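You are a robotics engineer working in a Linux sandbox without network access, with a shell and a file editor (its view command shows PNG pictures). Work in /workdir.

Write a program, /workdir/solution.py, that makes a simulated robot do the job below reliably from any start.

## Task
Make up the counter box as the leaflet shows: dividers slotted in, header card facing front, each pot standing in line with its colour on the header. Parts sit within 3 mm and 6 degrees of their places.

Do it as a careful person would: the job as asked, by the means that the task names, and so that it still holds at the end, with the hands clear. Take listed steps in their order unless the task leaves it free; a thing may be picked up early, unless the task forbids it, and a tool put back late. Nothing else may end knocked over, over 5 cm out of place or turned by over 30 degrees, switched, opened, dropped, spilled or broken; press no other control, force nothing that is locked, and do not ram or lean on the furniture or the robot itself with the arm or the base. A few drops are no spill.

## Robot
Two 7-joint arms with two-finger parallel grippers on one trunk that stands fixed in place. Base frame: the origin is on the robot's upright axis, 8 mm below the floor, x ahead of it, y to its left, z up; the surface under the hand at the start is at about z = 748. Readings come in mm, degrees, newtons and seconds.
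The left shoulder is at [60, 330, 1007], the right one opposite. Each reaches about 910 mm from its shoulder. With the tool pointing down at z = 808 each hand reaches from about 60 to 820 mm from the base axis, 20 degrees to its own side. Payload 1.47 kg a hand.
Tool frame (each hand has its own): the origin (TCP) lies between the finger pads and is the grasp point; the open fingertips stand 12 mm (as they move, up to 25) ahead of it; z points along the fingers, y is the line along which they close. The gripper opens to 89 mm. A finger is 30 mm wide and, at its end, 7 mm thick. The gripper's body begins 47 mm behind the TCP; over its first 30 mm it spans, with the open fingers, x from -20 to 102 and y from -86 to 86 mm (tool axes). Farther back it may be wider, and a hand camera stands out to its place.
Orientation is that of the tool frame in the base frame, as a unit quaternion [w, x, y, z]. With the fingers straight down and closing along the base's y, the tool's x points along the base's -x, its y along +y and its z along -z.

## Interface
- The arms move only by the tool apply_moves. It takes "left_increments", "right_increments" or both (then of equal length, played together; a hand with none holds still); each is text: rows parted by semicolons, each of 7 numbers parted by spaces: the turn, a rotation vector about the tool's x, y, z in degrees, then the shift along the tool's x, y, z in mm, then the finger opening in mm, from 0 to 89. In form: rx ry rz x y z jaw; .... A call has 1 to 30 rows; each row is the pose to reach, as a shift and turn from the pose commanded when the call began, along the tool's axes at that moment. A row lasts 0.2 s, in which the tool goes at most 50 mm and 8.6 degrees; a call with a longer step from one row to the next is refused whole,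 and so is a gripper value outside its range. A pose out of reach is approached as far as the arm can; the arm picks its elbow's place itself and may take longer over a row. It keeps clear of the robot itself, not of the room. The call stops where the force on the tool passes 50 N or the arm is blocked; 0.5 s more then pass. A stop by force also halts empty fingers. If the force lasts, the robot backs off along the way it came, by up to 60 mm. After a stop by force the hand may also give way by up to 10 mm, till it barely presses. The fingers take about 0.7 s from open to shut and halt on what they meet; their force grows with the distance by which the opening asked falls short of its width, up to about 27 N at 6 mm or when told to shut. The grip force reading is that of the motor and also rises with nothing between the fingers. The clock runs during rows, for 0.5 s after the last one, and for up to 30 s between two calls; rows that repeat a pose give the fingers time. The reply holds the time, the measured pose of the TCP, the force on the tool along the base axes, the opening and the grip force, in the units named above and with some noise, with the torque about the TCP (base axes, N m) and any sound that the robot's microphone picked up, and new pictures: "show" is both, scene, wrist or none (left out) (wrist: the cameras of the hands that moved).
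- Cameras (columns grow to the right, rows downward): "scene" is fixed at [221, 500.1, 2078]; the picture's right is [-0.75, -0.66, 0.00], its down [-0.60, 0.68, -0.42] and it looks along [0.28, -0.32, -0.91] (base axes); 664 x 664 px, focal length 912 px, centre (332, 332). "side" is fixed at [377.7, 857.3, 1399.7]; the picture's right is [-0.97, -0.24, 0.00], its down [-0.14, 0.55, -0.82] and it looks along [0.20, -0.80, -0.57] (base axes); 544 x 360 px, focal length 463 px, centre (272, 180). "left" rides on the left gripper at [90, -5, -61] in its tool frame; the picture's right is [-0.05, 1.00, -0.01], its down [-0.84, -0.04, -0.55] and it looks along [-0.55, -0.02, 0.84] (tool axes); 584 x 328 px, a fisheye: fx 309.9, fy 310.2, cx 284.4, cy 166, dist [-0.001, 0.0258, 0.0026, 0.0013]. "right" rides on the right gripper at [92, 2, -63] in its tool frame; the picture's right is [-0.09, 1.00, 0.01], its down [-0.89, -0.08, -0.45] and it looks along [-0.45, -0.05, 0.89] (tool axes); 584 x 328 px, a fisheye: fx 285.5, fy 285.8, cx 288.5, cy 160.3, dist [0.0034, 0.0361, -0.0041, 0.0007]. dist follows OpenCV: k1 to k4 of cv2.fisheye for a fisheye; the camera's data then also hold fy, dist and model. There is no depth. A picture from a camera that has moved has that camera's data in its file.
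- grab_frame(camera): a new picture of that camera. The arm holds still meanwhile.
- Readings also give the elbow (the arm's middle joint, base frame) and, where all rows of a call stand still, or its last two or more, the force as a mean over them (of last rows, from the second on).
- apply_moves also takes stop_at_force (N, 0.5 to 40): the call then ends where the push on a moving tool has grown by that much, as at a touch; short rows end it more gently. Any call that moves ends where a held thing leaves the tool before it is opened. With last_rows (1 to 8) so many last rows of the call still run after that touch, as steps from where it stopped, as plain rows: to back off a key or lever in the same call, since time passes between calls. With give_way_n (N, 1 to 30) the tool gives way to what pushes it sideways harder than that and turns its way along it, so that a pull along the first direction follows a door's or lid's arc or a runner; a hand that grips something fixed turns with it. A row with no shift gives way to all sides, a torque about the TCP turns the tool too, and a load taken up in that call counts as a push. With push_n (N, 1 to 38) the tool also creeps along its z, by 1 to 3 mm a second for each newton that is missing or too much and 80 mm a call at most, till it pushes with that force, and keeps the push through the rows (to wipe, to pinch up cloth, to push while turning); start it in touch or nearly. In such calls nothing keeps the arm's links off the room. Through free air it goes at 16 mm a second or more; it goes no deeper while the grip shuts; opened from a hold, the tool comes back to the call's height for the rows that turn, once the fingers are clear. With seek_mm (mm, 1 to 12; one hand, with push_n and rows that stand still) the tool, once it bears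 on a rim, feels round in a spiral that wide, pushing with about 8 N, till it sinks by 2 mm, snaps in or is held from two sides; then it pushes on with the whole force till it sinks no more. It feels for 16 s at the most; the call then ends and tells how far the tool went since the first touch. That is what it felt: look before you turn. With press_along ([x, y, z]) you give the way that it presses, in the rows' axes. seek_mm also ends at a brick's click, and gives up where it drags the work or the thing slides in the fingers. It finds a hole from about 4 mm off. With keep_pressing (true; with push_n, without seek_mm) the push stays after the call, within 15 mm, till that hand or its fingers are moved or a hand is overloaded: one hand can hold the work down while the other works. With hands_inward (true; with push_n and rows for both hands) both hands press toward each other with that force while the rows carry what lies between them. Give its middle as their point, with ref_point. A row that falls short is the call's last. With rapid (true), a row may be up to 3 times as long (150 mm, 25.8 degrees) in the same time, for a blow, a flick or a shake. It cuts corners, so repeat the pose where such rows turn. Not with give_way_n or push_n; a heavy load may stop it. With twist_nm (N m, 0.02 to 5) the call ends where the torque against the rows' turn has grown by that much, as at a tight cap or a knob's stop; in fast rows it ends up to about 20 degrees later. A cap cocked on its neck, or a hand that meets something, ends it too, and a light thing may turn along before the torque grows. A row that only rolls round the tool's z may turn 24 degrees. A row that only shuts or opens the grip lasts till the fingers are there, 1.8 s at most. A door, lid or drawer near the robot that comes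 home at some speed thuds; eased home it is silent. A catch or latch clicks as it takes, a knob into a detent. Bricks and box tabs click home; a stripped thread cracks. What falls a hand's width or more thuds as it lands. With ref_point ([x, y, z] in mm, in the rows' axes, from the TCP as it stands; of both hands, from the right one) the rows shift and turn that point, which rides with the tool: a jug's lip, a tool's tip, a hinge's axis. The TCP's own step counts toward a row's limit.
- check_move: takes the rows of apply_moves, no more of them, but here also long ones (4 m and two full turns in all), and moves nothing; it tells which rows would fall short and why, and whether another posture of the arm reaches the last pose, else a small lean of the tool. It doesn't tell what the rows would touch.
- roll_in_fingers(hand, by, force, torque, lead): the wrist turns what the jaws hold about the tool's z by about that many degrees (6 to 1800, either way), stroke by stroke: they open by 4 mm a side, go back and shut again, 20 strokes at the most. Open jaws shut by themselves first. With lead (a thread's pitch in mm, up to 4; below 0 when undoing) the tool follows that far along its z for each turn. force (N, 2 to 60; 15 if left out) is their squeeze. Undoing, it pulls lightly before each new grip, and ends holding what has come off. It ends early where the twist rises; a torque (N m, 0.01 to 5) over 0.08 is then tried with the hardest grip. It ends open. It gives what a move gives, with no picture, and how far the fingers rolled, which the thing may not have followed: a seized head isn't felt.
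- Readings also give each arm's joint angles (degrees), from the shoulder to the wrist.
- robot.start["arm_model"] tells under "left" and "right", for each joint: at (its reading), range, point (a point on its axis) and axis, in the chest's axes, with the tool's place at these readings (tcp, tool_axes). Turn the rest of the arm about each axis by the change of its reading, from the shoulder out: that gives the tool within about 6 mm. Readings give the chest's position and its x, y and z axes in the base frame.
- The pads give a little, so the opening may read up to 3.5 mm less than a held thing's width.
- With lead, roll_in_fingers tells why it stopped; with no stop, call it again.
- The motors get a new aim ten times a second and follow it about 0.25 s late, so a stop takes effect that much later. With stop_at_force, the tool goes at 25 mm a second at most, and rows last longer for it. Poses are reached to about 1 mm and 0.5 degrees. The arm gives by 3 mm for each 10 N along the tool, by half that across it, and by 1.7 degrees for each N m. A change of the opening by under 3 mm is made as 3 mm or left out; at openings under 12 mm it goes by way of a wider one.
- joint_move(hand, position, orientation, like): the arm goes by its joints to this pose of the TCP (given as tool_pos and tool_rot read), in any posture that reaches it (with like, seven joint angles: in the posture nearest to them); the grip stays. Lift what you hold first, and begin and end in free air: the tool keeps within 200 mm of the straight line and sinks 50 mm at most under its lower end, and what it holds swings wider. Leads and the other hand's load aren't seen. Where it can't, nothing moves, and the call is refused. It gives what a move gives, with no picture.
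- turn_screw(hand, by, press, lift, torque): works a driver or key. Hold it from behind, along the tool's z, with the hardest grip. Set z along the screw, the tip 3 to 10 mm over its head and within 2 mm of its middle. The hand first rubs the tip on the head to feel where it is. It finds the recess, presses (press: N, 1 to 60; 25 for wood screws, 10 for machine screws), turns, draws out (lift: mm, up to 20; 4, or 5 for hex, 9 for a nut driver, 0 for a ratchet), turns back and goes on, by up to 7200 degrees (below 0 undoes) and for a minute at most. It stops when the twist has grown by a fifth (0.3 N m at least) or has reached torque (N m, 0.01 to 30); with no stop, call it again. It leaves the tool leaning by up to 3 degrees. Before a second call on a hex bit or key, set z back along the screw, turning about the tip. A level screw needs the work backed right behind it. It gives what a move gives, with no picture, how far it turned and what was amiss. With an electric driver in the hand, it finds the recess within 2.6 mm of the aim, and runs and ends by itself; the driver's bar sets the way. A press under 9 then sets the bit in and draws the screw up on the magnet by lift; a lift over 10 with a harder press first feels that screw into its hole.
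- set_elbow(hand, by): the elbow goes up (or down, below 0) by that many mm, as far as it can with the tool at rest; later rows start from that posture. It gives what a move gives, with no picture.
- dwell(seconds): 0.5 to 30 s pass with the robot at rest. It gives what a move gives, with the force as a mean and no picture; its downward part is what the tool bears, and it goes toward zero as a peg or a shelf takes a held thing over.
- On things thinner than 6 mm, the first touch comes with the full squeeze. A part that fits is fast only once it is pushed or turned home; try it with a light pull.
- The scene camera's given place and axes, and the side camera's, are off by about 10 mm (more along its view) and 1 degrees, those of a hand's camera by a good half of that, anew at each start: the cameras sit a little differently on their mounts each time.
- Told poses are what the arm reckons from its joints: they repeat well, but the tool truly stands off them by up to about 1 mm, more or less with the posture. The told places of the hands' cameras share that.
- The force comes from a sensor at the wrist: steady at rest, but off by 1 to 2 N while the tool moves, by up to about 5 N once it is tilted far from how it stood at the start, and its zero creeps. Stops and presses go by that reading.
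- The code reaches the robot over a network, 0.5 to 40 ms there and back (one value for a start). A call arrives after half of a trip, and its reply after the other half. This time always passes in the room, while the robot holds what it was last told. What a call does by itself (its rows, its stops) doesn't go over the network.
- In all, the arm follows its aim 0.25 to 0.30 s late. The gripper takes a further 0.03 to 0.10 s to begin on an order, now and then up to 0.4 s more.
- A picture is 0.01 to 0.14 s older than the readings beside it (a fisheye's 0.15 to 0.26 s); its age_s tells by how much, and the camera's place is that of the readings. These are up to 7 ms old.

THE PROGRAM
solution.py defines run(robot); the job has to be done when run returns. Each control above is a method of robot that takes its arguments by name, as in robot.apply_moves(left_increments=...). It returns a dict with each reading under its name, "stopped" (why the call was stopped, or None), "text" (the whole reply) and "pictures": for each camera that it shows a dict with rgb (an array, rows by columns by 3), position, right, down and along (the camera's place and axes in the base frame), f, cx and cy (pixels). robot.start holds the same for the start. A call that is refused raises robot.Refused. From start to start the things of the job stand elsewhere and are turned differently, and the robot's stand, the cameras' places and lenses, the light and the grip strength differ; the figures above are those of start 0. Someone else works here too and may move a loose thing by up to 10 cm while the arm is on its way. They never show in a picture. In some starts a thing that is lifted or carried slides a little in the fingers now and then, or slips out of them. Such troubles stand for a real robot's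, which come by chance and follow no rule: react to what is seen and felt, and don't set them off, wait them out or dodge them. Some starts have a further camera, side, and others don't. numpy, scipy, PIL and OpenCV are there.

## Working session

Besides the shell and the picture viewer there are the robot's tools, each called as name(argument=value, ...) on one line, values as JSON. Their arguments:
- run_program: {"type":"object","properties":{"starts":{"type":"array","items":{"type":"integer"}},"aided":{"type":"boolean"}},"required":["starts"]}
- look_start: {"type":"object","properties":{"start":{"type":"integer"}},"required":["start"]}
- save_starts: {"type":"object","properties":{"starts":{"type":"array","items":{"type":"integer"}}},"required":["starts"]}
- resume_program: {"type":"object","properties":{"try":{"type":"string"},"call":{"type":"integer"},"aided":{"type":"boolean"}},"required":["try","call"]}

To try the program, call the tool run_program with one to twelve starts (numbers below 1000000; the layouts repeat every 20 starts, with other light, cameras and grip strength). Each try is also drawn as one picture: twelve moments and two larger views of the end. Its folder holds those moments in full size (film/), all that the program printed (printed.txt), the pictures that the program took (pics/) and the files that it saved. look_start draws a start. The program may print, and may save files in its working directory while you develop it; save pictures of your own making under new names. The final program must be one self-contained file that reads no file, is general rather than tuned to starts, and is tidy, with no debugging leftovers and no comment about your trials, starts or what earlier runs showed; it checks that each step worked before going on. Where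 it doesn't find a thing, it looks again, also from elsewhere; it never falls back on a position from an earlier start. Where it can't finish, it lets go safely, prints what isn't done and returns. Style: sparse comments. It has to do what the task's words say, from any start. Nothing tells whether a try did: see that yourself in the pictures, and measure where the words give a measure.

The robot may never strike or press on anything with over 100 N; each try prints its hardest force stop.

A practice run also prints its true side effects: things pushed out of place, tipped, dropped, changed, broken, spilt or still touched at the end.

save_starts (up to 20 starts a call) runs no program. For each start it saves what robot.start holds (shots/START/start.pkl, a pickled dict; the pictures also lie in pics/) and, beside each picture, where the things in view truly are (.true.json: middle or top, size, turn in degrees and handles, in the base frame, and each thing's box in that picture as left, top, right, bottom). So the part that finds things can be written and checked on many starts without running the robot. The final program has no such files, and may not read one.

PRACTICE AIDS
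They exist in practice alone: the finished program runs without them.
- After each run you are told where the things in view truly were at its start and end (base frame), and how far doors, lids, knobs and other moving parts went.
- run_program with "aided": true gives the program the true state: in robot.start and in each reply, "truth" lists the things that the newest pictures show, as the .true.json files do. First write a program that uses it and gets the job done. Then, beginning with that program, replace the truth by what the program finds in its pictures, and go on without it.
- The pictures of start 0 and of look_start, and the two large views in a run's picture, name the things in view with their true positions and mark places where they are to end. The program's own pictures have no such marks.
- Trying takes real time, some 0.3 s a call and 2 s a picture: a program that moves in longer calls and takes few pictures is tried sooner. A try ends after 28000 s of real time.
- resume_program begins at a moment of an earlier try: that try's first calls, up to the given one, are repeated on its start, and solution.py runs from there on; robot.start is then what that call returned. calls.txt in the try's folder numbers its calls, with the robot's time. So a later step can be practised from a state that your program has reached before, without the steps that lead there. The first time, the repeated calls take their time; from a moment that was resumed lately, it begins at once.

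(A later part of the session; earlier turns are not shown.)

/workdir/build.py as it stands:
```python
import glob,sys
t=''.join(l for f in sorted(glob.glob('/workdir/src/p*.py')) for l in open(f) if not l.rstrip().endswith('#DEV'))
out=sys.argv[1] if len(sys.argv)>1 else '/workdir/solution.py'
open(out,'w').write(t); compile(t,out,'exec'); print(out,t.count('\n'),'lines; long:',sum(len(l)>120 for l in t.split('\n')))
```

```bash
cd /workdir && cat src/p9_pots.py src/pz_main.py; cat x1.py; cat tmp/wrap_x1.py; cat rep.sh
```

```text
# ---------------------------------------------------------------- pots

CELLS = {(column, row): np.array([row * ROW, (2 - column) * PITCH, -DEPTH]) for column in range(5) for row in (1, -1)}
NEAT = 1.6


class Pots:
    """Finds the pots and stands each in a cell of its colour."""

    def __init__(self, bench):
        self.bench, self.order = bench, None

    @property
    def all(self):
        return [thing for thing in self.bench.things if thing.blocks is POT]

    def missing(self):
        return [colour for colour in HUES if sum(pot.kind == colour for pot in self.all) < 2]

    def find(self, views):
        bench, box, placed = self.bench, self.bench.box.pose, [pot for pot in self.all if self.cell_of(pot)]
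        bench.things = [thing for thing in bench.things if thing.blocks is not POT]
        for colour in HUES:
            bench.things += find_pots(views, colour, box, bench.area, bench.obstacles()[1:])
        for pot in placed:
            if pot.kind in self.missing() and self.is_free(CELLS[self.cell_of(pot)]) and self.shows(views, pot):
                bench.things.append(pot)
        if self.missing():
            for top in discs(views, (whiter_than_table,), [POT_HEIGHT + 2], -1, 0.15, bench.table(), bench.area):
                pose = self.missing() and fit_upturned(views, top, box, bench.obstacles()[1:])
                if pose:
                    bench.things.append(Thing(f"{self.missing()[0]} pot", pose, POT, self.missing()[0]))

    def shows(self, views, pot):
        """Whether most of the pictures have the pot's outline where it last stood."""
        others = self.bench.obstacles(pot)[1:]
        near = best_views(views, pot.pose(POT_HEIGHT * EZ), others)
        return sum(fit_pot(view, pot.pose, pot.kind, (3, 3, 0), others) is not None for view in near) > 2

    def is_free(self, cell, *but):
        axis = self.bench.box.pose([cell + 25 * EZ, cell + 55 * EZ])
        return clearance(axis, [pot for pot in self.all if pot not in but]) > POT_RADIUS

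    def stands(self, pot):
        return pot.pose.R[2, 2] > 0.98 and abs(pot.pose.p[2] - ground(self.bench.box.pose, pot.pose.p)[2]) < 6

    def cell_of(self, pot):
        """The cell that the pot is in or over, if any."""
        at = self.bench.box.pose.inv()(pot.pose(POT_HEIGHT / 2 * EZ))
        if np.all(np.abs(at[:2]) < LINER_OUT + 5):
            return min(CELLS, key=lambda key: np.linalg.norm(CELLS[key] - at))
        return None

    def is_home(self, pot):
        key = self.cell_of(pot)
        return key is not None and self.stands(pot) and self.order[key[0]] == pot.kind

    def plan(self, pots):
        """Arm, pot, cell and grip for the one that is easiest to deal with; None if there is no way."""
        bench, options = self.bench, []
        for arm, pot in itertools.product(bench.arms, pots):
            keys = [self.cell_of(pot)] if self.is_home(pot) else [(self.order.index(pot.kind), row) for row in (1, -1)]
            key = next((key for key in keys if self.is_free(CELLS[key], pot)), None)
            if key:
                jaw = POT_LOOSE if self.cell_of(pot) else POT_JAW
                cost, tool = plan_pot(bench, arm, pot, bench.box.pose(CELLS[key]), jaw)
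                options.append((cost + 1.5 * bool(arm.aside), (arm, pot, CELLS[key], tool, jaw)))
        return cheapest(options, lambda _: 0)[1]

    def take(self, arm, pot, tool, jaw):
        bench = self.bench
        _, pose = best_turn(bench, arm, pot, ground(arm.box, pot.pose.p), tool, jaw)
        if pose is None:
            raise Trouble(f"the hand cannot get at the {pot.name}")
        bench.park(bench.other(arm))
        bench.reach_out(arm, (pose @ tool).nudged(-35 * EZ), jaw)
        seen = fit_pot(bench.look(arm), pose, pot.kind, (12, 12, 0), bench.obstacles(pot)[1:])
        print('      hover',seen and seen.p-pose.p)  #DEV
        if seen is None:
            raise Trouble(f"the {pot.name} is not where it was")
        pot.pose = Pose(seen.p, pose.R)
        bench.grasp(arm, pot, tool, 37)

    def put(self, arm, cell):
        """Stands the held pot in the cell; gives how far from its middle it is seen to be."""
        bench, pot = self.bench, arm.load
        _, place = best_turn(bench, arm, pot, bench.box.pose(cell), arm.hold.inv(), POT_LOOSE)
        if place is None:
            raise Trouble(f"the hand cannot get at the cell for the {pot.name}")
        if self.cell_of(pot):
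            arm.move(arm.aim.shifted((DEPTH + 5) * EZ), step=10)
        bench.travel(arm, Pose(arm.box(cell + (POT_HEIGHT + 10) * EZ), place.R) @ arm.hold.inv())
        view = bench.look(arm)
        pot.pose = arm.pose @ arm.hold
        seen = fit_pot(view, pot.pose.nudged(-4 * EZ), pot.kind, (5, 1, 4))
        print('      in hand',seen and pot.pose.inv()(seen.p))  #DEV
        if seen:
            arm.hold = arm.hold.nudged(pot.pose.inv()(seen.p) * [1, 0, 1])
        bench.set_down(arm, Pose(bench.box_in(view)(cell), place.R), DEPTH + 4, POT_LOOSE)
        return self.offset([bench.look(arm)], pot)

    def offset(self, views, pot, boxes=None):
        """How far the pot stands from the middle of its cell."""
        cell, offsets = CELLS[self.cell_of(pot)], []
        for view, box in zip(views, boxes or map(self.bench.box_in, views)):
            seen = fit_pot(view, box @ Pose(cell), pot.kind, (7, 7, 0), self.bench.obstacles(pot)[1:])
            if seen:
                offsets.append(box.inv()(seen.p) - cell)
        print('      placed',pot.name,*offsets)  #DEV
        if not offsets:
            raise Trouble(f"the {pot.name} is not seen standing in its cell")
        pot.pose = Pose(self.bench.box.pose(cell + np.median(offsets, axis=0)))
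        return np.linalg.norm(np.median(offsets, axis=0))

    def bring(self, pots):
        """Puts one of these standing pots in its cell; False if none can be taken there."""
        for attempt in range(3):
            plan = self.plan(pots)
            if plan is None:
                return attempt > 0
            arm, pot, cell, tool, jaw = plan
            print('  pot',arm.name,pot.name,cell[:2])  #DEV
            self.take(arm, pot, tool, jaw)
            if self.put(arm, cell) < NEAT:
                break
            pots = [pot]
        return True

    def follow(self, pot, views, standing, seeds):
        """Brings the pot's pose up to date."""
        others = self.bench.obstacles(pot)[1:]
        if pot.pose.tilt > 175:
            pose = fit_upturned(views, pot.pose.p, self.bench.box.pose, others)
        else:
            pose, likeness = match_pot(views, pot.kind, standing, seeds, others)
            pose = pose if likeness > 0.5 else None
        if pose is None:
            raise Trouble(f"the {pot.name} is not where it was")
        pot.pose = pose

    def rescue(self, pot):
        """Takes a pot from however it lies to a free spot on the table; False if there is no way."""
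        bench, middle, lid = self.bench, pot.pose(POT_HEIGHT / 2 * EZ), pot.pose(48 * EZ)
        views = bench.views_round(bench.arms[int(middle[1] < 0)], middle, 210)
        seeds = [pot.pose] * 8 + [Pose(lid - R @ (48 * EZ), R) for R in ALL_WAYS]
        self.follow(pot, views, Pose(ground(bench.box.pose, lid)), seeds)
        plan = plan_rescue(bench, pot)
        if plan is None:
            return False
        arm, tool, jaw = plan
        bench.park(bench.other(arm))
        planned = pot.pose @ tool
        bench.relocate(arm, planned.nudged(-45 * EZ), jaw)
        self.follow(pot, views + [bench.look(arm)] * 2, None, [pot.pose] * 4)
        if planned.gap(pot.pose @ tool)[0] > 10:
            raise Trouble(f"the {pot.name} has moved")
        bench.grasp(arm, pot, tool, 36)
        arm.feel(arm.within_reach(arm.aim.shifted(40 * EZ)), 12, 5)
        self.rest(arm)
        return True

    def rest(self, arm):
        _, place = plan_rest(self.bench, arm, arm.load, arm.hold.inv())
        if place is None:
            raise Trouble(f"there is no room to set the {arm.load.name} down")
        self.bench.travel(arm, place.shifted(FREE_AIR * EZ) @ arm.hold.inv())
        self.bench.set_down(arm, place, 15, POT_WIDE)

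    def make_room(self, thing):
        """Moves the pot nearest to the thing that can be moved."""
        def distance(pot):
            return clearance(pot.pose([30 * EZ]), [thing], 100)

        return any(map(self.rescue, sorted((pot for pot in self.all if pot is not thing and distance(pot) < 80), key=distance)))

    def advance(self):
        """One step on: fallen pots leave the box first, those on the table wait until there is room."""
        left = sorted((pot for pot in self.all if not self.is_home(pot)), key=lambda pot: -pot.pose(29 * EZ)[2])
        astray = [pot for pot in left if self.cell_of(pot) and not self.stands(pot)]
        if not astray and self.bring([pot for pot in left if self.stands(pot)]):
            return
        if not any(map(self.rescue, astray or left)) and not any(map(self.make_room, astray or left)):
            raise Trouble(f"no hand can get at the {(astray or left)[0].name}")

    def fill(self):
        bench = self.bench
        for _ in range(25):
            if not all(map(self.is_home, self.all)):
                self.advance()
        if self.missing() or not all(map(self.is_home, self.all)):
            raise Trouble("not all pots are in the box")
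        for _ in range(3):
            views = bench.views_round(bench.arms[int(bench.box.pose.p[1] < 0)], bench.box.pose.p, 250)
            boxes = [bench.box_in(view) for view in views]
            untidy = [pot for pot in self.all if self.offset(views, pot, boxes) > NEAT + 0.5]
            if not untidy:
                return
            for pot in untidy:
                self.bring([pot])
        raise Trouble(f"the {untidy[0].name} cannot be set straight")


# ---------------------------------------------------------------- the job

class Job:
    def __init__(self, robot):
        self.bench = Bench(robot)
        self.racks = {kind: Rack(self.bench, kind) for kind in (HEADER, SHORT, LONG)}
        self.pots = Pots(self.bench)

    def survey(self):
        """Finds everything that is loose, with more pictures from elsewhere if some of it does not show."""
        bench, views = self.bench, []
        for arm in sorted(bench.arms, key=lambda arm: bool(arm.aside)):
            views += bench.views_round(arm, bench.box.pose.p, 270) if arm.box else bench.calibrate(arm)
            views += bench.overview(arm)
        for shift in (90, -90, None):
            found = [not rack.waiting or rack.find(views) for rack in self.racks.values()]
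            self.pots.find(views)
            if shift is None or all(found) and not self.pots.missing():
                break
            views += [view for arm in bench.arms for view in bench.overview(arm, shift)]
        if not all(rack.base.pose for rack in self.racks.values()):
            raise Trouble("not all cards were found")
        header = self.racks[HEADER]
        self.pots.order = self.pots.order or read_header(views, header.base.pose, header.others())

    def free_hands(self):
        for arm in self.bench.arms:
            if arm.load and arm.load.blocks is POT:
                self.pots.rest(arm)

    def persist(self, step, tries):
        """After a mishap, takes stock and has another go."""
        for attempt in range(tries):
            try:
                if attempt:
                    self.free_hands()
                    if step != self.survey and not any(arm.load for arm in self.bench.arms):
                        self.survey()
                return step()
            except Trouble as trouble:
                print('TROUBLE',trouble)  #DEV
                if attempt == tries - 1:
                    raise

    def fitting(self, kind, x, y, yaw):
        return Fitting(self.bench, self.racks, self.pots, kind, flat_pose(x, y, -DEPTH, yaw)).run

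    def steps(self):
        yield "finding the box", self.bench.find_box, 1
        yield "finding the parts", self.survey, 3
        yield "the long divider", self.fitting(LONG, 0, 0, 90), 8
        for number, y in enumerate(LONG.notches[::-1], 1):
            yield f"short divider {number}", self.fitting(SHORT, 0, y, 0), 8
        yield "the pots", self.pots.fill, 10
        yield "the header card", self.fitting(HEADER, CHANNEL, 0, 90), 8
        yield "the last check of the pots", self.pots.fill, 3

    def finish(self):
        for arm in sorted(self.bench.arms, key=lambda arm: bool(arm.load)):
            with suppress(Trouble):
                if arm.load:
                    self.bench.put_away(arm)
            with suppress(Trouble):
                self.bench.park(arm)

    def run(self):
        steps = list(self.steps())
        try:
            while steps:
                self.persist(*steps[0][1:])
                steps.pop(0)
            print("The counter box is made up.")
        except Trouble as trouble:
            print(f"Stopped: {trouble}. Not done: {', '.join(name for name, _, _ in steps)}.")
        finally:
            self.finish()


def run(robot):
    Job(robot).run()
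from devrun import *
import os,json
_glide=Arm.glide
PLAN={}; COUNT={}; rng=np.random.default_rng(0)
def glide(self,path,jaw=None,rest=0):
    """test rig: lets go of the load somewhere on the way"""
    if not self.load or len(path)<6: return _glide(self,path,jaw,rest)
    k='pot' if self.load.blocks is POT else self.load.name.split()[0]; COUNT[k]=COUNT.get(k,0)+1
    if COUNT[k] not in PLAN.get(k,()): return _glide(self,path,jaw,rest)
    thing,self.load=self.load,None; n=int(rng.integers(3,len(path)+1)) if rng.random()<PLAN.get('far',.5) else min(len(path),int(rng.integers(3,6)))
    rows=self.rows(path[1:n:2]+[path[n-1]]); self.play(rows[:-1]+[(rows[-1][0],self.width+14)]*2); self.set_jaw(0)
    print('TEST drop',thing.name,n,len(path)); raise Dropped(thing,self.pose@self.hold)
Arm.glide=glide
def seed(robot):
    global rng
    rng=np.random.default_rng(zlib.crc32(robot.start['pictures']['scene']['rgb'].tobytes()))
def main(robot):
    seed(robot); job=Job(robot); cfg=json.load(open('/workdir/tmp/x1.json')); PLAN.update(cfg['plan'])
    if 'short' in PLAN: PLAN['short']=[int(rng.choice(PLAN['short']))]
    steps=[s for s in job.steps() if not any(w in s[0] for w in cfg['skip'])]
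    job.steps=lambda:steps; job.run()
_pp=exp.plan_pickup; FORCE=[None]
def pp(b,c,pose):
    if FORCE[0] is None:
        FORCE[0]=1
        if rng.random()<PLAN.get('push',0): print('TEST force push'); return np.inf,None
    return _pp(b,c,pose)
exp.plan_pickup=pp
import sys
sys.path.insert(0,'/workdir')
def run(robot):
    import devrun,x1
    devrun.dev(robot,x1.main)
#!/bin/bash
for d in runs/$1_start*; do echo "== $d  inserts: $(grep inserted $d/out.txt | awk '{printf "%s ",$3}')"; grep "TRUE\|##\|tight\|refus\|TROUBLE\|TEST\|Error\|rescue\|press" $d/out.txt | grep -v "[0-9]  {.stops so far" | uniq | cut -c1-${2:-120} | sed 's/^ *//;s/; the commanded.*//;s/stopped in //;s/ bolt pot//;s/apply_moves //'; done
```

```bash
cd /workdir && python build.py && cat score.py && cat devrun.py && cat exp.py && cat ed.py
```

```text
/workdir/solution.py 2354 lines; long: 25
import numpy as np,re,sys
def judge(T):
    """errors of the true end state against the layout that the dividers give"""
    S=sorted([np.array(t['centre']) for t in T if 'short' in t['name']],key=lambda c:-c[1]); L=[t for t in T if 'long' in t['name']]
    if len(S)!=4 or not L: return 'incomplete'
    S=np.array(S); o=S.mean(0); ey=(S[0]-S[3])*3+(S[1]-S[2]); ey[2]=0; ey/=np.linalg.norm(ey); ex=np.array([ey[1],-ey[0],0]); R=np.array([ex,ey,[0,0,1]])
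    z=np.median([*S[:,2],L[0]['centre'][2]]); o[2]=z
    out={}
    def add(k,t,place,extra=0):
        d=R@(np.array(t['centre'])-o)-place; out.setdefault(k,[]).append((float(np.linalg.norm(d)),t.get('tilt',0)))
    for t in T:
        n=t['name']; l=R@(np.array(t['centre'])-o)
        if 'long' in n: add('long',t,[0,0,0])
        elif 'short' in n: add('short',t,[0,min((-79.5,-26.5,26.5,79.5),key=lambda y:abs(y-l[1])),0])
        elif 'head' in n: add('head',t,[60,0,43.5])
        elif 'pot' in n: add('pot',t,[26.5*np.sign(l[0]),(2-['red','gold','green','blue','purple'].index(n.split()[0]))*53,10])
    ok=len(out.get('pot',[]))==10 and 'head' in out and all(d<3 and a<6 for v in out.values() for d,a in v)
    return ('GOOD ' if ok else 'BAD ')+' '.join(f"{k} {max(d for d,a in v):.1f}"+(f"/{max(a for d,a in v)}deg" if max(a for d,a in v) else '') for k,v in out.items())+f" pots {len(out.get('pot',[]))}"
if __name__=='__main__':
    for line in sys.stdin:
        T=[dict(name=m[0].strip(),centre=[float(v) for v in m[1].split(',')]) for m in re.findall(r'([a-z ]+) middle \[([^\]]*)\]',line)]
        if T: print(judge(T))
import sys,traceback,contextlib,zlib
sys.path.insert(0,'/workdir')
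import exp
from exp import *
def say(a,tag=''):
    r=a.reply; print(tag,a.name[0],'t',r['clock'],'F',a.read('wrist_force'),'gap',a.gap,'slack %.0f'%a.slack(a.pose),[int(j) for j in a.read('joint angles')],(r['stopped'] or '')[:70])
exp.say=say
class Spy:
    """counts calls, reports stops and sounds"""
    def __init__(s,robot): s._r=robot; s.n=0; s.start=robot.start; s.Refused=robot.Refused; s.truth=None
    def __getattr__(s,k):
        f=getattr(s._r,k)
        def g(**kw):
            s.n+=1; r=f(**kw); s.truth=r.get('truth') or s.truth
            st=r.get('stopped') or ''
            odd={k:v for k,v in r.items() if not k.startswith(('left_','right_','chest','stopped')) and k not in('stops so far','taken','text','clock','truth','pictures','arm_model') and 'allow a turn' not in k}
            if (st and 'as much as was asked' not in st) or odd: print('   ## call',s.n,k,r.get('clock'),st[:160],str(odd)[:240])
            return r
        return g
SEEN=[]
def watch(b,T):
    """prints true changes: held things against the believed hold, and things that stand somewhere new"""
    for t in T:
        c=np.array(t['centre']); held=False
        for a in b.arms:
            if a.load and a.load.name.split()[0]==t['name'].split()[0]:
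                h=POT_HEIGHT if a.load.blocks is POT else a.load.kind.height
                P=a.pose@a.hold; d=P.inv()(c)-h/2*EZ
                if np.linalg.norm(d)<17:
                    held=True
                    if np.linalg.norm(d)>2.6 or t['tilt']>1: print('   TRUE hold',t['name'],d.round(1),'tilt',t['tilt'])
        if held: continue
        same=[u for u in SEEN if u['name']==t['name']]
        if not any(np.linalg.norm(c-u['centre'])<2.5 and abs(u['tilt']-t['tilt'])<2 for u in same):
            l=b.box.pose.inv()(c)
            if b.arms[1].box and len(same)>=(4 if 'short' in t['name'] else 2 if 'pot' in t['name'] else 1) and (np.any(np.abs(l[:2])>(66,135)) or t['tilt']>2 or t['foot_top_z'][0]>b.table()+10):
                print('   TRUE new',t['name'],c,'yaw',t['yaw'],'tilt',t['tilt'],t['foot_top_z'],'in box',l.round())
            SEEN.append(t)
def score(robot):
    T={}
    for cam in('scene',):
        for t in robot.grab_frame(camera=cam).get('truth') or []: T[t['name'],tuple(t['centre'])]=t
    T=list(T.values()); S=[t for t in T if 'short' in t['name']]; Lg=[t for t in T if 'long' in t['name']]
    if not Lg: return ''
    from score import judge
    return judge(T)
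def look(self,arm):
    r=self.robot.grab_frame(camera=arm.name); p=dict(r['pictures'][arm.name]); fr=sys._getframe(1)
    tag=fr.f_code.co_name; tag=fr.f_back.f_code.co_name if tag=='view_from' else tag
    q=dict(p); q['rgb']=cv2.imencode('.png',p['rgb'])[1]
    q.update(tag=tag,cam=arm.name,call=self.robot.n,truth=r.get('truth'),arms={a.name:(a.pose.p,a.pose.R,a.gap) for a in self.arms},mount=arm.mount.copy(),box=arm.box and (arm.box.p,arm.box.R),
      things=[(t.name,t.pose.p,t.pose.R) for t in self.things],hold={a.name:(a.hold.p,a.hold.R) for a in self.arms if a.load},joints=arm.read('joint angles'))
    print('   pic',len(LOG),tag,arm.name[0],'call',self.robot.n,'t',arm.reply['clock'],[int(j) for j in q['joints']]); LOG.append(q)
    if r.get('truth'): watch(self,r['truth'])
    return View(p,arm)
Bench.look=look
def dev(robot,main):
    with open('out.txt','w',buffering=1) as f:
      with contextlib.redirect_stdout(f):
        try: main(Spy(robot)); end='END ok'
        except BaseException as e: traceback.print_exc(file=f); end='END '+repr(e)[:200]
        end+=' '+score(robot); print(end)
    print(end)
    LOG.append(dict(tag='meta',cam='',start=dict(robot.start))); save()
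import sys,pickle,glob
sys.path.insert(0,'/workdir')
for f in sorted(glob.glob('/workdir/src/p*.py')):
    exec(compile(open(f).read(),f,'exec'),globals())
np.set_printoptions(precision=2,suppress=True,linewidth=200)
LOG=[]
def say(a,tag=''):
    r=a.reply; p=a.pose
    extra={k:v for k,v in r.items() if not k.startswith(('left_','right_','chest')) and k not in('text','clock','stopped','truth','pictures','arm_model') and 'allow a turn' not in k and not k.startswith('stopped')}
    print(tag,a.name[0],r['clock'],p.p,'err',p.p-a.aim.p,'F',a.read('wrist_force'),'T',a.read('torque'),'gap',a.gap,a.read('finger_force'),'slack %.0f'%a.slack(p),[int(j) for j in a.read('joint angles')],(r['stopped'] or '')[:90],extra or '')
def snap(robot,cam,tag='',arms=()):
    r=robot.grab_frame(camera=cam); p=dict(r['pictures'][cam]); p.update(tag=tag,cam=cam,truth=r.get('truth'),arms={a.name:(a.pose.p,a.pose.R,a.gap) for a in arms}); LOG.append(p); return p
def truth(robot,name,cam='side'):
    t=snap(robot,cam,name)['truth']
    print('   TRUTH',name,[([int(c) for c in x['centre']],x['yaw'],x['tilt'],x['foot_top_z']) for x in t if name in x['name']])
def save(): pickle.dump(LOG,open('log.pkl','wb'))
def sub(f,a,b):
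    p='/workdir/src/'+f+'.py'; s=open(p).read(); assert s.count(a)==1,(f,s.count(a),a); open(p,'w').write(s.replace(a,b))
def between(f,a,b,new):
    p='/workdir/src/'+f+'.py'; s=open(p).read(); i=s.index(a); j=s.index(b,i+1) if b else len(s); open(p,'w').write(s[:i]+new+s[j:])
```

run_program(starts=[1000,1001,1002,1003,1004,1005,1006,1007])

```text
start 1000: the program ran to its end; ended at 597 s after 459 calls; force stops 0; side effects: none; picture: runs/024_start1000/film.png
truly, at the start (base frame, mm): long divider middle [744.0, 78.0, 773.0], turned 95.0 degrees; short divider middle [727.0, -124.0, 773.0], turned -180.0 degrees; short divider middle [727.0, -160.0, 773.0], turned -180.0 degrees; short divider middle [727.0, -196.0, 773.0], turned -180.0 degrees; short divider middle [727.0, -232.0, 773.0], turned 180.0 degrees; header card middle [815.0, 257.0, 817.0], turned -106.0 degrees; red bolt pot middle [672.0, 351.0, 777.0], turned -114.0 degrees; red bolt pot middle [629.0, -125.0, 777.0], turned -72.0 degrees; gold bolt pot middle [464.0, -139.0, 777.0], turned -39.0 degrees; gold bolt pot middle [503.0, 254.0, 777.0], turned 1.0 degrees; green bolt pot middle [587.0, 354.0, 777.0], turned 60.0 degrees; green bolt pot middle [679.0, 426.0, 777.0], turned 136.0 degrees; blue bolt pot middle [623.0, -215.0, 777.0], turned 116.0 degrees; blue bolt pot middle [651.0, 275.0, 777.0], turned 168.0 degrees; purple bolt pot middle [731.0, 248.0, 777.0], turned -164.0 degrees; purple bolt pot middle [550.0, -220.0, 777.0], turned -108.0 degrees
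truly, at the end (base frame, mm): long divider middle [612.0, 85.0, 774.0], turned 86.0 degrees; short divider middle [618.0, 164.0, 774.0], turned 176.0 degrees; short divider middle [614.0, 111.0, 774.0], turned 176.0 degrees; short divider middle [610.0, 58.0, 774.0], turned 176.0 degrees; short divider middle [606.0, 6.0, 774.0], turned 176.0 degrees; header card middle [673.0, 80.0, 818.0], turned -94.0 degrees; red bolt pot middle [647.0, 189.0, 784.0], turned -54.0 degrees; red bolt pot middle [594.0, 193.0, 784.0], turned -114.0 degrees; gold bolt pot middle [643.0, 135.0, 784.0], turned 6.0 degrees; gold bolt pot middle [589.0, 140.0, 784.0], turned -29.0 degrees; green bolt pot middle [638.0, 82.0, 784.0], turned 0.0 degrees; green bolt pot middle [586.0, 87.0, 784.0], turned 91.0 degrees; blue bolt pot middle [634.0, 30.0, 784.0], turned 116.0 degrees; blue bolt pot middle [582.0, 33.0, 784.0], turned 168.0 degrees; purple bolt pot middle [578.0, -20.0, 784.0], turned -164.0 degrees; purple bolt pot middle [631.0, -22.0, 784.0], turned -48.0 degrees
The counter box is made up.

start 1001: the program ran to its end; ended at 608 s after 450 calls; force stops 0; side effects: none; picture: runs/024_start1001/film.png
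truly, at the start (base frame, mm): long divider middle [748.0, 15.0, 764.0], turned 91.0 degrees; short divider middle [736.0, -184.0, 764.0], turned -170.0 degrees; short divider middle [742.0, -219.0, 764.0], turned -170.0 degrees; short divider middle [748.0, -255.0, 764.0], turned -170.0 degrees; short divider middle [755.0, -290.0, 764.0], turned -170.0 degrees; header card middle [822.0, 204.0, 808.0], turned -94.0 degrees; red bolt pot middle [673.0, 315.0, 768.0], turned -84.0 degrees; red bolt pot middle [645.0, -209.0, 768.0], turned -58.0 degrees; gold bolt pot middle [466.0, -109.0, 768.0], turned -26.0 degrees; gold bolt pot middle [603.0, 310.0, 768.0], turned 32.0 degrees; green bolt pot middle [460.0, 97.0, 768.0], turned 8.0 degrees; green bolt pot middle [741.0, 281.0, 768.0], turned -42.0 degrees; blue bolt pot middle [654.0, -304.0, 768.0], turned 103.0 degrees; blue bolt pot middle [558.0, 238.0, 768.0], turned 180.0 degrees; purple bolt pot middle [731.0, 205.0, 768.0], turned -174.0 degrees; purple bolt pot middle [542.0, -271.0, 768.0], turned -163.0 degrees
truly, at the end (base frame, mm): long divider middle [625.0, 3.0, 765.0], turned 88.0 degrees; short divider middle [628.0, 82.0, 765.0], turned 178.0 degrees; short divider middle [627.0, 30.0, 765.0], turned 178.0 degrees; short divider middle [625.0, -23.0, 765.0], turned 178.0 degrees; short divider middle [623.0, -76.0, 765.0], turned 178.0 degrees; header card middle [686.0, 0.0, 809.0], turned -92.0 degrees; red bolt pot middle [602.0, 110.0, 775.0], turned -129.0 degrees; red bolt pot middle [655.0, 109.0, 775.0], turned 3.0 degrees; gold bolt pot middle [653.0, 56.0, 775.0], turned -27.0 degrees; gold bolt pot middle [601.0, 57.0, 775.0], turned 32.0 degrees; green bolt pot middle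 [652.0, 2.0, 775.0], turned 68.0 degrees; green bolt pot middle [598.0, 5.0, 775.0], turned -131.0 degrees; blue bolt pot middle [649.0, -51.0, 775.0], turned 103.0 degrees; blue bolt pot middle [597.0, -49.0, 775.0], turned 150.0 degrees; purple bolt pot middle [595.0, -102.0, 775.0], turned 111.0 degrees; purple bolt pot middle [648.0, -104.0, 775.0], turned -102.0 degrees
The counter box is made up.

start 1002: the program ran to its end; ended at 602 s after 426 calls; force stops 0; side effects: none; picture: runs/024_start1002/film.png
truly, at the start (base frame, mm): long divider middle [806.0, 73.0, 772.0], turned 89.0 degrees; short divider middle [762.0, -208.0, 772.0], turned -176.0 degrees; short divider middle [764.0, -244.0, 772.0], turned -176.0 degrees; short divider middle [767.0, -280.0, 772.0], turned -176.0 degrees; short divider middle [770.0, -316.0, 772.0], turned -176.0 degrees; header card middle [916.0, 147.0, 816.0], turned -118.0 degrees; red bolt pot middle [666.0, 276.0, 776.0], turned -100.0 degrees; red bolt pot middle [655.0, -193.0, 776.0], turned -42.0 degrees; gold bolt pot middle [499.0, -145.0, 776.0], turned -91.0 degrees; gold bolt pot middle [513.0, 296.0, 776.0], turned 36.0 degrees; green bolt pot middle [494.0, 163.0, 776.0], turned 27.0 degrees; green bolt pot middle [731.0, 341.0, 776.0], turned -66.0 degrees; blue bolt pot middle [552.0, -187.0, 776.0], turned 99.0 degrees; blue bolt pot middle [598.0, 240.0, 776.0], turned 155.0 degrees; purple bolt pot middle [745.0, 211.0, 776.0], turned -60.0 degrees; purple bolt pot middle [467.0, -224.0, 776.0], turned -86.0 degrees
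truly, at the end (base frame, mm): long divider middle [645.0, 9.0, 773.0], turned 89.0 degrees; short divider middle [645.0, 89.0, 773.0], turned 180.0 degrees; short divider middle [645.0, 36.0, 773.0], turned 179.0 degrees; short divider middle [644.0, -17.0, 773.0], turned 179.0 degrees; short divider middle [644.0, -70.0, 773.0], turned 179.0 degrees; header card middle [705.0, 9.0, 816.0], turned -91.0 degrees; red bolt pot middle [619.0, 115.0, 783.0], turned -145.0 degrees; red bolt pot middle [673.0, 115.0, 783.0], turned 17.0 degrees; gold bolt pot middle [671.0, 61.0, 783.0], turned -31.0 degrees; gold bolt pot middle [618.0, 63.0, 783.0], turned -9.0 degrees; green bolt pot middle [671.0, 9.0, 783.0], turned 87.0 degrees; green bolt pot middle [618.0, 10.0, 783.0], turned -111.0 degrees; blue bolt pot middle [671.0, -44.0, 783.0], turned 99.0 degrees; blue bolt pot middle [617.0, -43.0, 783.0], turned 125.0 degrees; purple bolt pot middle [617.0, -96.0, 783.0], turned -105.0 degrees; purple bolt pot middle [670.0, -97.0, 783.0], turned -26.0 degrees
The counter box is made up.

start 1003: the program ran to its end; ended at 748 s after 545 calls; force stops 0; side effects: none; picture: runs/024_start1003/film.png
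truly, at the start (base frame, mm): long divider middle [754.0, -6.0, 770.0], turned 79.0 degrees; short divider middle [735.0, -224.0, 770.0], turned -175.0 degrees; short divider middle [737.0, -259.0, 770.0], turned -175.0 degrees; short divider middle [740.0, -295.0, 770.0], turned -175.0 degrees; short divider middle [743.0, -331.0, 770.0], turned -175.0 degrees; header card middle [839.0, 210.0, 813.0], turned -99.0 degrees; red bolt pot middle [689.0, 271.0, 774.0], turned -88.0 degrees; red bolt pot middle [636.0, -206.0, 774.0], turned -42.0 degrees; gold bolt pot middle [511.0, -91.0, 774.0], turned -30.0 degrees; gold bolt pot middle [520.0, 258.0, 774.0], turned 4.0 degrees; green bolt pot middle [586.0, 233.0, 774.0], turned 38.0 degrees; green bolt pot middle [758.0, 299.0, 774.0], turned 102.0 degrees; blue bolt pot middle [633.0, -315.0, 774.0], turned 147.0 degrees; blue bolt pot middle [678.0, 202.0, 774.0], turned 166.0 degrees; purple bolt pot middle [750.0, 218.0, 774.0], turned 132.0 degrees; purple bolt pot middle [518.0, -190.0, 774.0], turned -91.0 degrees
truly, at the end (base frame, mm): long divider middle [637.0, -8.0, 771.0], turned 86.0 degrees; short divider middle [643.0, 72.0, 771.0], turned 176.0 degrees; short divider middle [639.0, 19.0, 771.0], turned 176.0 degrees; short divider middle [635.0, -34.0, 771.0], turned 175.0 degrees; short divider middle [631.0, -87.0, 771.0], turned 175.0 degrees; header card middle [697.0, -13.0, 814.0], turned -94.0 degrees; red bolt pot middle [671.0, 96.0, 781.0], turned -28.0 degrees; red bolt pot middle [620.0, 101.0, 781.0], turned 18.0 degrees; gold bolt pot middle [668.0, 44.0, 781.0], turned -15.0 degrees; gold bolt pot middle [616.0, 47.0, 781.0], turned 2.0 degrees; green bolt pot middle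 [664.0, -10.0, 781.0], turned -22.0 degrees; green bolt pot middle [611.0, -6.0, 781.0], turned 12.0 degrees; blue bolt pot middle [660.0, -63.0, 781.0], turned 147.0 degrees; blue bolt pot middle [608.0, -58.0, 781.0], turned 166.0 degrees; purple bolt pot middle [656.0, -115.0, 781.0], turned 72.0 degrees; purple bolt pot middle [604.0, -112.0, 781.0], turned -2.0 degrees
The counter box is made up.

start 1004: the program ran to its end; ended at 575 s after 425 calls; force stops 0; side effects: none; picture: runs/024_start1004/film.png
truly, at the start (base frame, mm): long divider middle [737.0, -149.0, 762.0], turned 75.0 degrees; short divider middle [742.0, -341.0, 762.0], turned 166.0 degrees; short divider middle [733.0, -375.0, 762.0], turned 166.0 degrees; short divider middle [724.0, -410.0, 762.0], turned 166.0 degrees; short divider middle [715.0, -445.0, 762.0], turned 166.0 degrees; header card middle [860.0, 37.0, 806.0], turned -70.0 degrees; red bolt pot middle [663.0, 178.0, 766.0], turned -92.0 degrees; red bolt pot middle [631.0, -318.0, 766.0], turned -76.0 degrees; gold bolt pot middle [425.0, -259.0, 766.0], turned -33.0 degrees; gold bolt pot middle [592.0, 200.0, 766.0], turned 47.0 degrees; green bolt pot middle [464.0, 73.0, 766.0], turned 135.0 degrees; green bolt pot middle [738.0, 197.0, 766.0], turned 88.0 degrees; blue bolt pot middle [622.0, -385.0, 766.0], turned 134.0 degrees; blue bolt pot middle [578.0, 120.0, 766.0], turned 139.0 degrees; purple bolt pot middle [752.0, 62.0, 766.0], turned -167.0 degrees; purple bolt pot middle [516.0, -384.0, 766.0], turned -113.0 degrees
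truly, at the end (base frame, mm): long divider middle [615.0, -101.0, 763.0], turned 87.0 degrees; short divider middle [620.0, -22.0, 763.0], turned 177.0 degrees; short divider middle [616.0, -75.0, 763.0], turned 177.0 degrees; short divider middle [613.0, -128.0, 763.0], turned 177.0 degrees; short divider middle [610.0, -181.0, 763.0], turned 177.0 degrees; header card middle [675.0, -105.0, 806.0], turned -93.0 degrees; red bolt pot middle [595.0, 6.0, 773.0], turned -77.0 degrees; red bolt pot middle [649.0, 2.0, 773.0], turned -16.0 degrees; gold bolt pot middle [645.0, -50.0, 773.0], turned -33.0 degrees; gold bolt pot middle [592.0, -47.0, 773.0], turned 32.0 degrees; green bolt pot middle [642.0, -104.0, 773.0], turned -165.0 degrees; green bolt pot middle [590.0, -99.0, 773.0], turned 43.0 degrees; blue bolt pot middle [586.0, -154.0, 773.0], turned 104.0 degrees; blue bolt pot middle [639.0, -157.0, 773.0], turned 139.0 degrees; purple bolt pot middle [583.0, -206.0, 773.0], turned -152.0 degrees; purple bolt pot middle [635.0, -208.0, 773.0], turned -173.0 degrees
The counter box is made up.

start 1005: the program ran to its end; ended at 649 s after 482 calls; force stops 0; side effects: none; picture: runs/024_start1005/film.png
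truly, at the start (base frame, mm): long divider middle [717.0, 37.0, 772.0], turned 109.0 degrees; short divider middle [753.0, -156.0, 772.0], turned 175.0 degrees; short divider middle [750.0, -192.0, 772.0], turned 175.0 degrees; short divider middle [747.0, -228.0, 772.0], turned 175.0 degrees; short divider middle [744.0, -263.0, 772.0], turned 175.0 degrees; header card middle [742.0, 229.0, 815.0], turned -77.0 degrees; red bolt pot middle [594.0, 327.0, 776.0], turned -99.0 degrees; red bolt pot middle [618.0, -179.0, 776.0], turned 117.0 degrees; gold bolt pot middle [419.0, -79.0, 776.0], turned -3.0 degrees; gold bolt pot middle [413.0, 260.0, 776.0], turned 2.0 degrees; green bolt pot middle [451.0, 98.0, 776.0], turned 84.0 degrees; green bolt pot middle [662.0, 303.0, 776.0], turned 121.0 degrees; blue bolt pot middle [635.0, -242.0, 776.0], turned 130.0 degrees; blue bolt pot middle [558.0, 265.0, 776.0], turned -170.0 degrees; purple bolt pot middle [667.0, 247.0, 776.0], turned -163.0 degrees; purple bolt pot middle [520.0, -200.0, 776.0], turned -126.0 degrees
truly, at the end (base frame, mm): long divider middle [585.0, 24.0, 773.0], turned 94.0 degrees; short divider middle [580.0, 103.0, 773.0], turned -176.0 degrees; short divider middle [583.0, 51.0, 773.0], turned -176.0 degrees; short divider middle [587.0, -3.0, 773.0], turned -176.0 degrees; short divider middle [591.0, -55.0, 773.0], turned -176.0 degrees; header card middle [645.0, 28.0, 816.0], turned -86.0 degrees; red bolt pot middle [605.0, 132.0, 783.0], turned -160.0 degrees; red bolt pot middle [551.0, 129.0, 783.0], turned 102.0 degrees; gold bolt pot middle [554.0, 75.0, 783.0], turned 2.0 degrees; gold bolt pot middle [607.0, 78.0, 783.0], turned 3.0 degrees; green bolt pot middle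 [611.0, 26.0, 783.0], turned 24.0 degrees; green bolt pot middle [559.0, 20.0, 783.0], turned 167.0 degrees; blue bolt pot middle [563.0, -31.0, 783.0], turned 175.0 degrees; blue bolt pot middle [615.0, -28.0, 783.0], turned -169.0 degrees; purple bolt pot middle [567.0, -84.0, 783.0], turned 166.0 degrees; purple bolt pot middle [618.0, -79.0, 783.0], turned 173.0 degrees
The counter box is made up.

start 1006: the program ran to its end; ended at 748 s after 543 calls; force stops 0; side effects: none; picture: runs/024_start1006/film.png
truly, at the start (base frame, mm): long divider middle [725.0, -172.0, 769.0], turned 77.0 degrees; short divider middle [708.0, -391.0, 769.0], turned 172.0 degrees; short divider middle [704.0, -427.0, 769.0], turned 172.0 degrees; short divider middle [699.0, -463.0, 769.0], turned 172.0 degrees; short divider middle [694.0, -498.0, 769.0], turned 172.0 degrees; header card middle [842.0, 19.0, 812.0], turned -66.0 degrees; red bolt pot middle [662.0, 143.0, 773.0], turned -98.0 degrees; red bolt pot middle [600.0, -381.0, 773.0], turned -43.0 degrees; gold bolt pot middle [514.0, -368.0, 773.0], turned -6.0 degrees; gold bolt pot middle [438.0, 72.0, 773.0], turned 39.0 degrees; green bolt pot middle [516.0, 49.0, 773.0], turned 83.0 degrees; green bolt pot middle [726.0, 137.0, 773.0], turned 72.0 degrees; blue bolt pot middle [587.0, -444.0, 773.0], turned 120.0 degrees; blue bolt pot middle [568.0, 67.0, 773.0], turned -168.0 degrees; purple bolt pot middle [622.0, 56.0, 773.0], turned 72.0 degrees; purple bolt pot middle [509.0, -444.0, 773.0], turned -127.0 degrees
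truly, at the end (base frame, mm): long divider middle [593.0, -160.0, 770.0], turned 85.0 degrees; short divider middle [600.0, -81.0, 770.0], turned 175.0 degrees; short divider middle [595.0, -134.0, 770.0], turned 175.0 degrees; short divider middle [590.0, -187.0, 770.0], turned 175.0 degrees; short divider middle [586.0, -240.0, 770.0], turned 175.0 degrees; header card middle [653.0, -166.0, 813.0], turned -95.0 degrees; red bolt pot middle [576.0, -52.0, 780.0], turned -173.0 degrees; red bolt pot middle [629.0, -58.0, 780.0], turned -28.0 degrees; gold bolt pot middle [624.0, -111.0, 780.0], turned 54.0 degrees; gold bolt pot middle [572.0, -105.0, 780.0], turned 39.0 degrees; green bolt pot middle [620.0, -162.0, 780.0], turned 83.0 degrees; green bolt pot middle [567.0, -159.0, 780.0], turned 27.0 degrees; blue bolt pot middle [563.0, -211.0, 780.0], turned 75.0 degrees; blue bolt pot middle [614.0, -216.0, 780.0], turned -108.0 degrees; purple bolt pot middle [557.0, -264.0, 780.0], turned 102.0 degrees; purple bolt pot middle [610.0, -268.0, 780.0], turned -157.0 degrees
The counter box is made up.

start 1007: the program ran to its end; ended at 619 s after 455 calls; force stops 0; side effects: none; picture: runs/024_start1007/film.png
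truly, at the start (base frame, mm): long divider middle [749.0, -18.0, 767.0], turned 76.0 degrees; short divider middle [777.0, -198.0, 767.0], turned 163.0 degrees; short divider middle [767.0, -233.0, 767.0], turned 163.0 degrees; short divider middle [756.0, -267.0, 767.0], turned 163.0 degrees; short divider middle [746.0, -302.0, 767.0], turned 163.0 degrees; header card middle [827.0, 233.0, 810.0], turned -94.0 degrees; red bolt pot middle [620.0, 273.0, 771.0], turned -79.0 degrees; red bolt pot middle [648.0, -188.0, 771.0], turned -47.0 degrees; gold bolt pot middle [540.0, -183.0, 771.0], turned -60.0 degrees; gold bolt pot middle [421.0, 226.0, 771.0], turned 49.0 degrees; green bolt pot middle [476.0, 105.0, 771.0], turned -174.0 degrees; green bolt pot middle [606.0, 349.0, 771.0], turned 103.0 degrees; blue bolt pot middle [657.0, -281.0, 771.0], turned 142.0 degrees; blue bolt pot middle [615.0, 208.0, 771.0], turned 160.0 degrees; purple bolt pot middle [702.0, 232.0, 771.0], turned -139.0 degrees; purple bolt pot middle [600.0, -311.0, 771.0], turned -133.0 degrees
truly, at the end (base frame, mm): long divider middle [607.0, 2.0, 768.0], turned 95.0 degrees; short divider middle [600.0, 81.0, 768.0], turned -175.0 degrees; short divider middle [605.0, 29.0, 768.0], turned -175.0 degrees; short divider middle [610.0, -24.0, 768.0], turned -175.0 degrees; short divider middle [614.0, -78.0, 768.0], turned -175.0 degrees; header card middle [667.0, 8.0, 811.0], turned -85.0 degrees; red bolt pot middle [572.0, 106.0, 778.0], turned -124.0 degrees; red bolt pot middle [624.0, 109.0, 778.0], turned -16.0 degrees; gold bolt pot middle [576.0, 52.0, 778.0], turned -60.0 degrees; gold bolt pot middle [629.0, 56.0, 778.0], turned 109.0 degrees; green bolt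 pot middle [634.0, 5.0, 778.0], turned -175.0 degrees; green bolt pot middle [582.0, 1.0, 778.0], turned 43.0 degrees; blue bolt pot middle [640.0, -49.0, 778.0], turned -159.0 degrees; blue bolt pot middle [586.0, -53.0, 778.0], turned 143.0 degrees; purple bolt pot middle [590.0, -106.0, 778.0], turned -49.0 degrees; purple bolt pot middle [643.0, -102.0, 778.0], turned -163.0 degrees
The counter box is made up.
```

```bash
cd /workdir && ls runs/024_start1005 && cat > tmp/e024.txt <<'EOF'
long divider middle [612.0, 85.0, 774.0], turned 86.0 degrees; short divider middle [618.0, 164.0, 774.0], turned 176.0 degrees; short divider middle [614.0, 111.0, 774.0], turned 176.0 degrees; short divider middle [610.0, 58.0, 774.0], turned 176.0 degrees; short divider middle [606.0, 6.0, 774.0], turned 176.0 degrees; header card middle [673.0, 80.0, 818.0], turned -94.0 degrees; red bolt pot middle [647.0, 189.0, 784.0], turned -54.0 degrees; red bolt pot middle [594.0, 193.0, 784.0], turned -114.0 degrees; gold bolt pot middle [643.0, 135.0, 784.0], turned 6.0 degrees; gold bolt pot middle [589.0, 140.0, 784.0], turned -29.0 degrees; green bolt pot middle [638.0, 82.0, 784.0], turned 0.0 degrees; green bolt pot middle [586.0, 87.0, 784.0], turned 91.0 degrees; blue bolt pot middle [634.0, 30.0, 784.0], turned 116.0 degrees; blue bolt pot middle [582.0, 33.0, 784.0], turned 168.0 degrees; purple bolt pot middle [578.0, -20.0, 784.0], turned -164.0 degrees; purple bolt pot middle [631.0, -22.0, 784.0], turned -48.0 degrees
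long divider middle [637.0, -8.0, 771.0], turned 86.0 degrees; short divider middle [643.0, 72.0, 771.0], turned 176.0 degrees; short divider middle [639.0, 19.0, 771.0], turned 176.0 degrees; short divider middle [635.0, -34.0, 771.0], turned 175.0 degrees; short divider middle [631.0, -87.0, 771.0], turned 175.0 degrees; header card middle [697.0, -13.0, 814.0], turned -94.0 degrees; red bolt pot middle [671.0, 96.0, 781.0], turned -28.0 degrees; red bolt pot middle [620.0, 101.0, 781.0], turned 18.0 degrees; gold bolt pot middle [668.0, 44.0, 781.0], turned -15.0 degrees; gold bolt pot middle [616.0, 47.0, 781.0], turned 2.0 degrees; green bolt pot middle [664.0, -10.0, 781.0], turned -22.0 degrees; green bolt pot middle [611.0, -6.0, 781.0], turned 12.0 degrees; blue bolt pot middle [660.0, -63.0, 781.0], turned 147.0 degrees; blue bolt pot middle [608.0, -58.0, 781.0], turned 166.0 degrees; purple bolt pot middle [656.0, -115.0, 781.0], turned 72.0 degrees; purple bolt pot middle [604.0, -112.0, 781.0], turned -2.0 degrees
long divider middle [585.0, 24.0, 773.0], turned 94.0 degrees; short divider middle [580.0, 103.0, 773.0], turned -176.0 degrees; short divider middle [583.0, 51.0, 773.0], turned -176.0 degrees; short divider middle [587.0, -3.0, 773.0], turned -176.0 degrees; short divider middle [591.0, -55.0, 773.0], turned -176.0 degrees; header card middle [645.0, 28.0, 816.0], turned -86.0 degrees; red bolt pot middle [605.0, 132.0, 783.0], turned -160.0 degrees; red bolt pot middle [551.0, 129.0, 783.0], turned 102.0 degrees; gold bolt pot middle [554.0, 75.0, 783.0], turned 2.0 degrees; gold bolt pot middle [607.0, 78.0, 783.0], turned 3.0 degrees; green bolt pot middle [611.0, 26.0, 783.0], turned 24.0 degrees; green bolt pot middle [559.0, 20.0, 783.0],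 turned 167.0 degrees; blue bolt pot middle [563.0, -31.0, 783.0], turned 175.0 degrees; blue bolt pot middle [615.0, -28.0, 783.0], turned -169.0 degrees; purple bolt pot middle [567.0, -84.0, 783.0], turned 166.0 degrees; purple bolt pot middle [618.0, -79.0, 783.0], turned 173.0 degrees
long divider middle [593.0, -160.0, 770.0], turned 85.0 degrees; short divider middle [600.0, -81.0, 770.0], turned 175.0 degrees; short divider middle [595.0, -134.0, 770.0], turned 175.0 degrees; short divider middle [590.0, -187.0, 770.0], turned 175.0 degrees; short divider middle [586.0, -240.0, 770.0], turned 175.0 degrees; header card middle [653.0, -166.0, 813.0], turned -95.0 degrees; red bolt pot middle [576.0, -52.0, 780.0], turned -173.0 degrees; red bolt pot middle [629.0, -58.0, 780.0], turned -28.0 degrees; gold bolt pot middle [624.0, -111.0, 780.0], turned 54.0 degrees; gold bolt pot middle [572.0, -105.0, 780.0], turned 39.0 degrees; green bolt pot middle [620.0, -162.0, 780.0], turned 83.0 degrees; green bolt pot middle [567.0, -159.0, 780.0], turned 27.0 degrees; blue bolt pot middle [563.0, -211.0, 780.0], turned 75.0 degrees; blue bolt pot middle [614.0, -216.0, 780.0], turned -108.0 degrees; purple bolt pot middle [557.0, -264.0, 780.0], turned 102.0 degrees; purple bolt pot middle [610.0, -268.0, 780.0], turned -157.0 degrees
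long divider middle [607.0, 2.0, 768.0], turned 95.0 degrees; short divider middle [600.0, 81.0, 768.0], turned -175.0 degrees; short divider middle [605.0, 29.0, 768.0], turned -175.0 degrees; short divider middle [610.0, -24.0, 768.0], turned -175.0 degrees; short divider middle [614.0, -78.0, 768.0], turned -175.0 degrees; header card middle [667.0, 8.0, 811.0], turned -85.0 degrees; red bolt pot middle [572.0, 106.0, 778.0], turned -124.0 degrees; red bolt pot middle [624.0, 109.0, 778.0], turned -16.0 degrees; gold bolt pot middle [576.0, 52.0, 778.0], turned -60.0 degrees; gold bolt pot middle [629.0, 56.0, 778.0], turned 109.0 degrees; green bolt pot middle [634.0, 5.0, 778.0], turned -175.0 degrees; green bolt pot middle [582.0, 1.0, 778.0], turned 43.0 degrees; blue bolt pot middle [640.0, -49.0, 778.0], turned -159.0 degrees; blue bolt pot middle [586.0, -53.0, 778.0], turned 143.0 degrees; purple bolt pot middle [590.0, -106.0, 778.0], turned -49.0 degrees; purple bolt pot middle [643.0, -102.0, 778.0], turned -163.0 degrees
long divider middle [615.0, -101.0, 763.0], turned 87.0 degrees; short divider middle [620.0, -22.0, 763.0], turned 177.0 degrees; short divider middle [616.0, -75.0, 763.0], turned 177.0 degrees; short divider middle [613.0, -128.0, 763.0], turned 177.0 degrees; short divider middle [610.0, -181.0, 763.0], turned 177.0 degrees; header card middle [675.0, -105.0, 806.0], turned -93.0 degrees; red bolt pot middle [595.0, 6.0, 773.0], turned -77.0 degrees; red bolt pot middle [649.0, 2.0, 773.0], turned -16.0 degrees; gold bolt pot middle [645.0, -50.0, 773.0], turned -33.0 degrees; gold bolt pot middle [592.0, -47.0, 773.0], turned 32.0 degrees; green bolt pot middle [642.0, -104.0, 773.0], turned -165.0 degrees; green bolt pot middle [590.0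, -99.0, 773.0], turned 43.0 degrees; blue bolt pot middle [586.0, -154.0, 773.0], turned 104.0 degrees; blue bolt pot middle [639.0, -157.0, 773.0], turned 139.0 degrees; purple bolt pot middle [583.0, -206.0, 773.0], turned -152.0 degrees; purple bolt pot middle [635.0, -208.0, 773.0], turned -173.0 degrees
EOF
python score.py < tmp/e024.txt
```

```text
calls.txt
film
film.png
pics
printed.txt
solution.py
GOOD long 0.2 short 0.5 head 1.3 pot 1.1 pots 10
GOOD long 0.5 short 0.2 head 1.1 pot 1.7 pots 10
GOOD long 0.2 short 0.7 head 0.5 pot 2.2 pots 10
GOOD long 0.6 short 0.4 head 0.7 pot 1.3 pots 10
GOOD long 0.2 short 0.9 head 0.9 pot 1.8 pots 10
GOOD long 0.6 short 0.4 head 0.7 pot 1.9 pots 10
```

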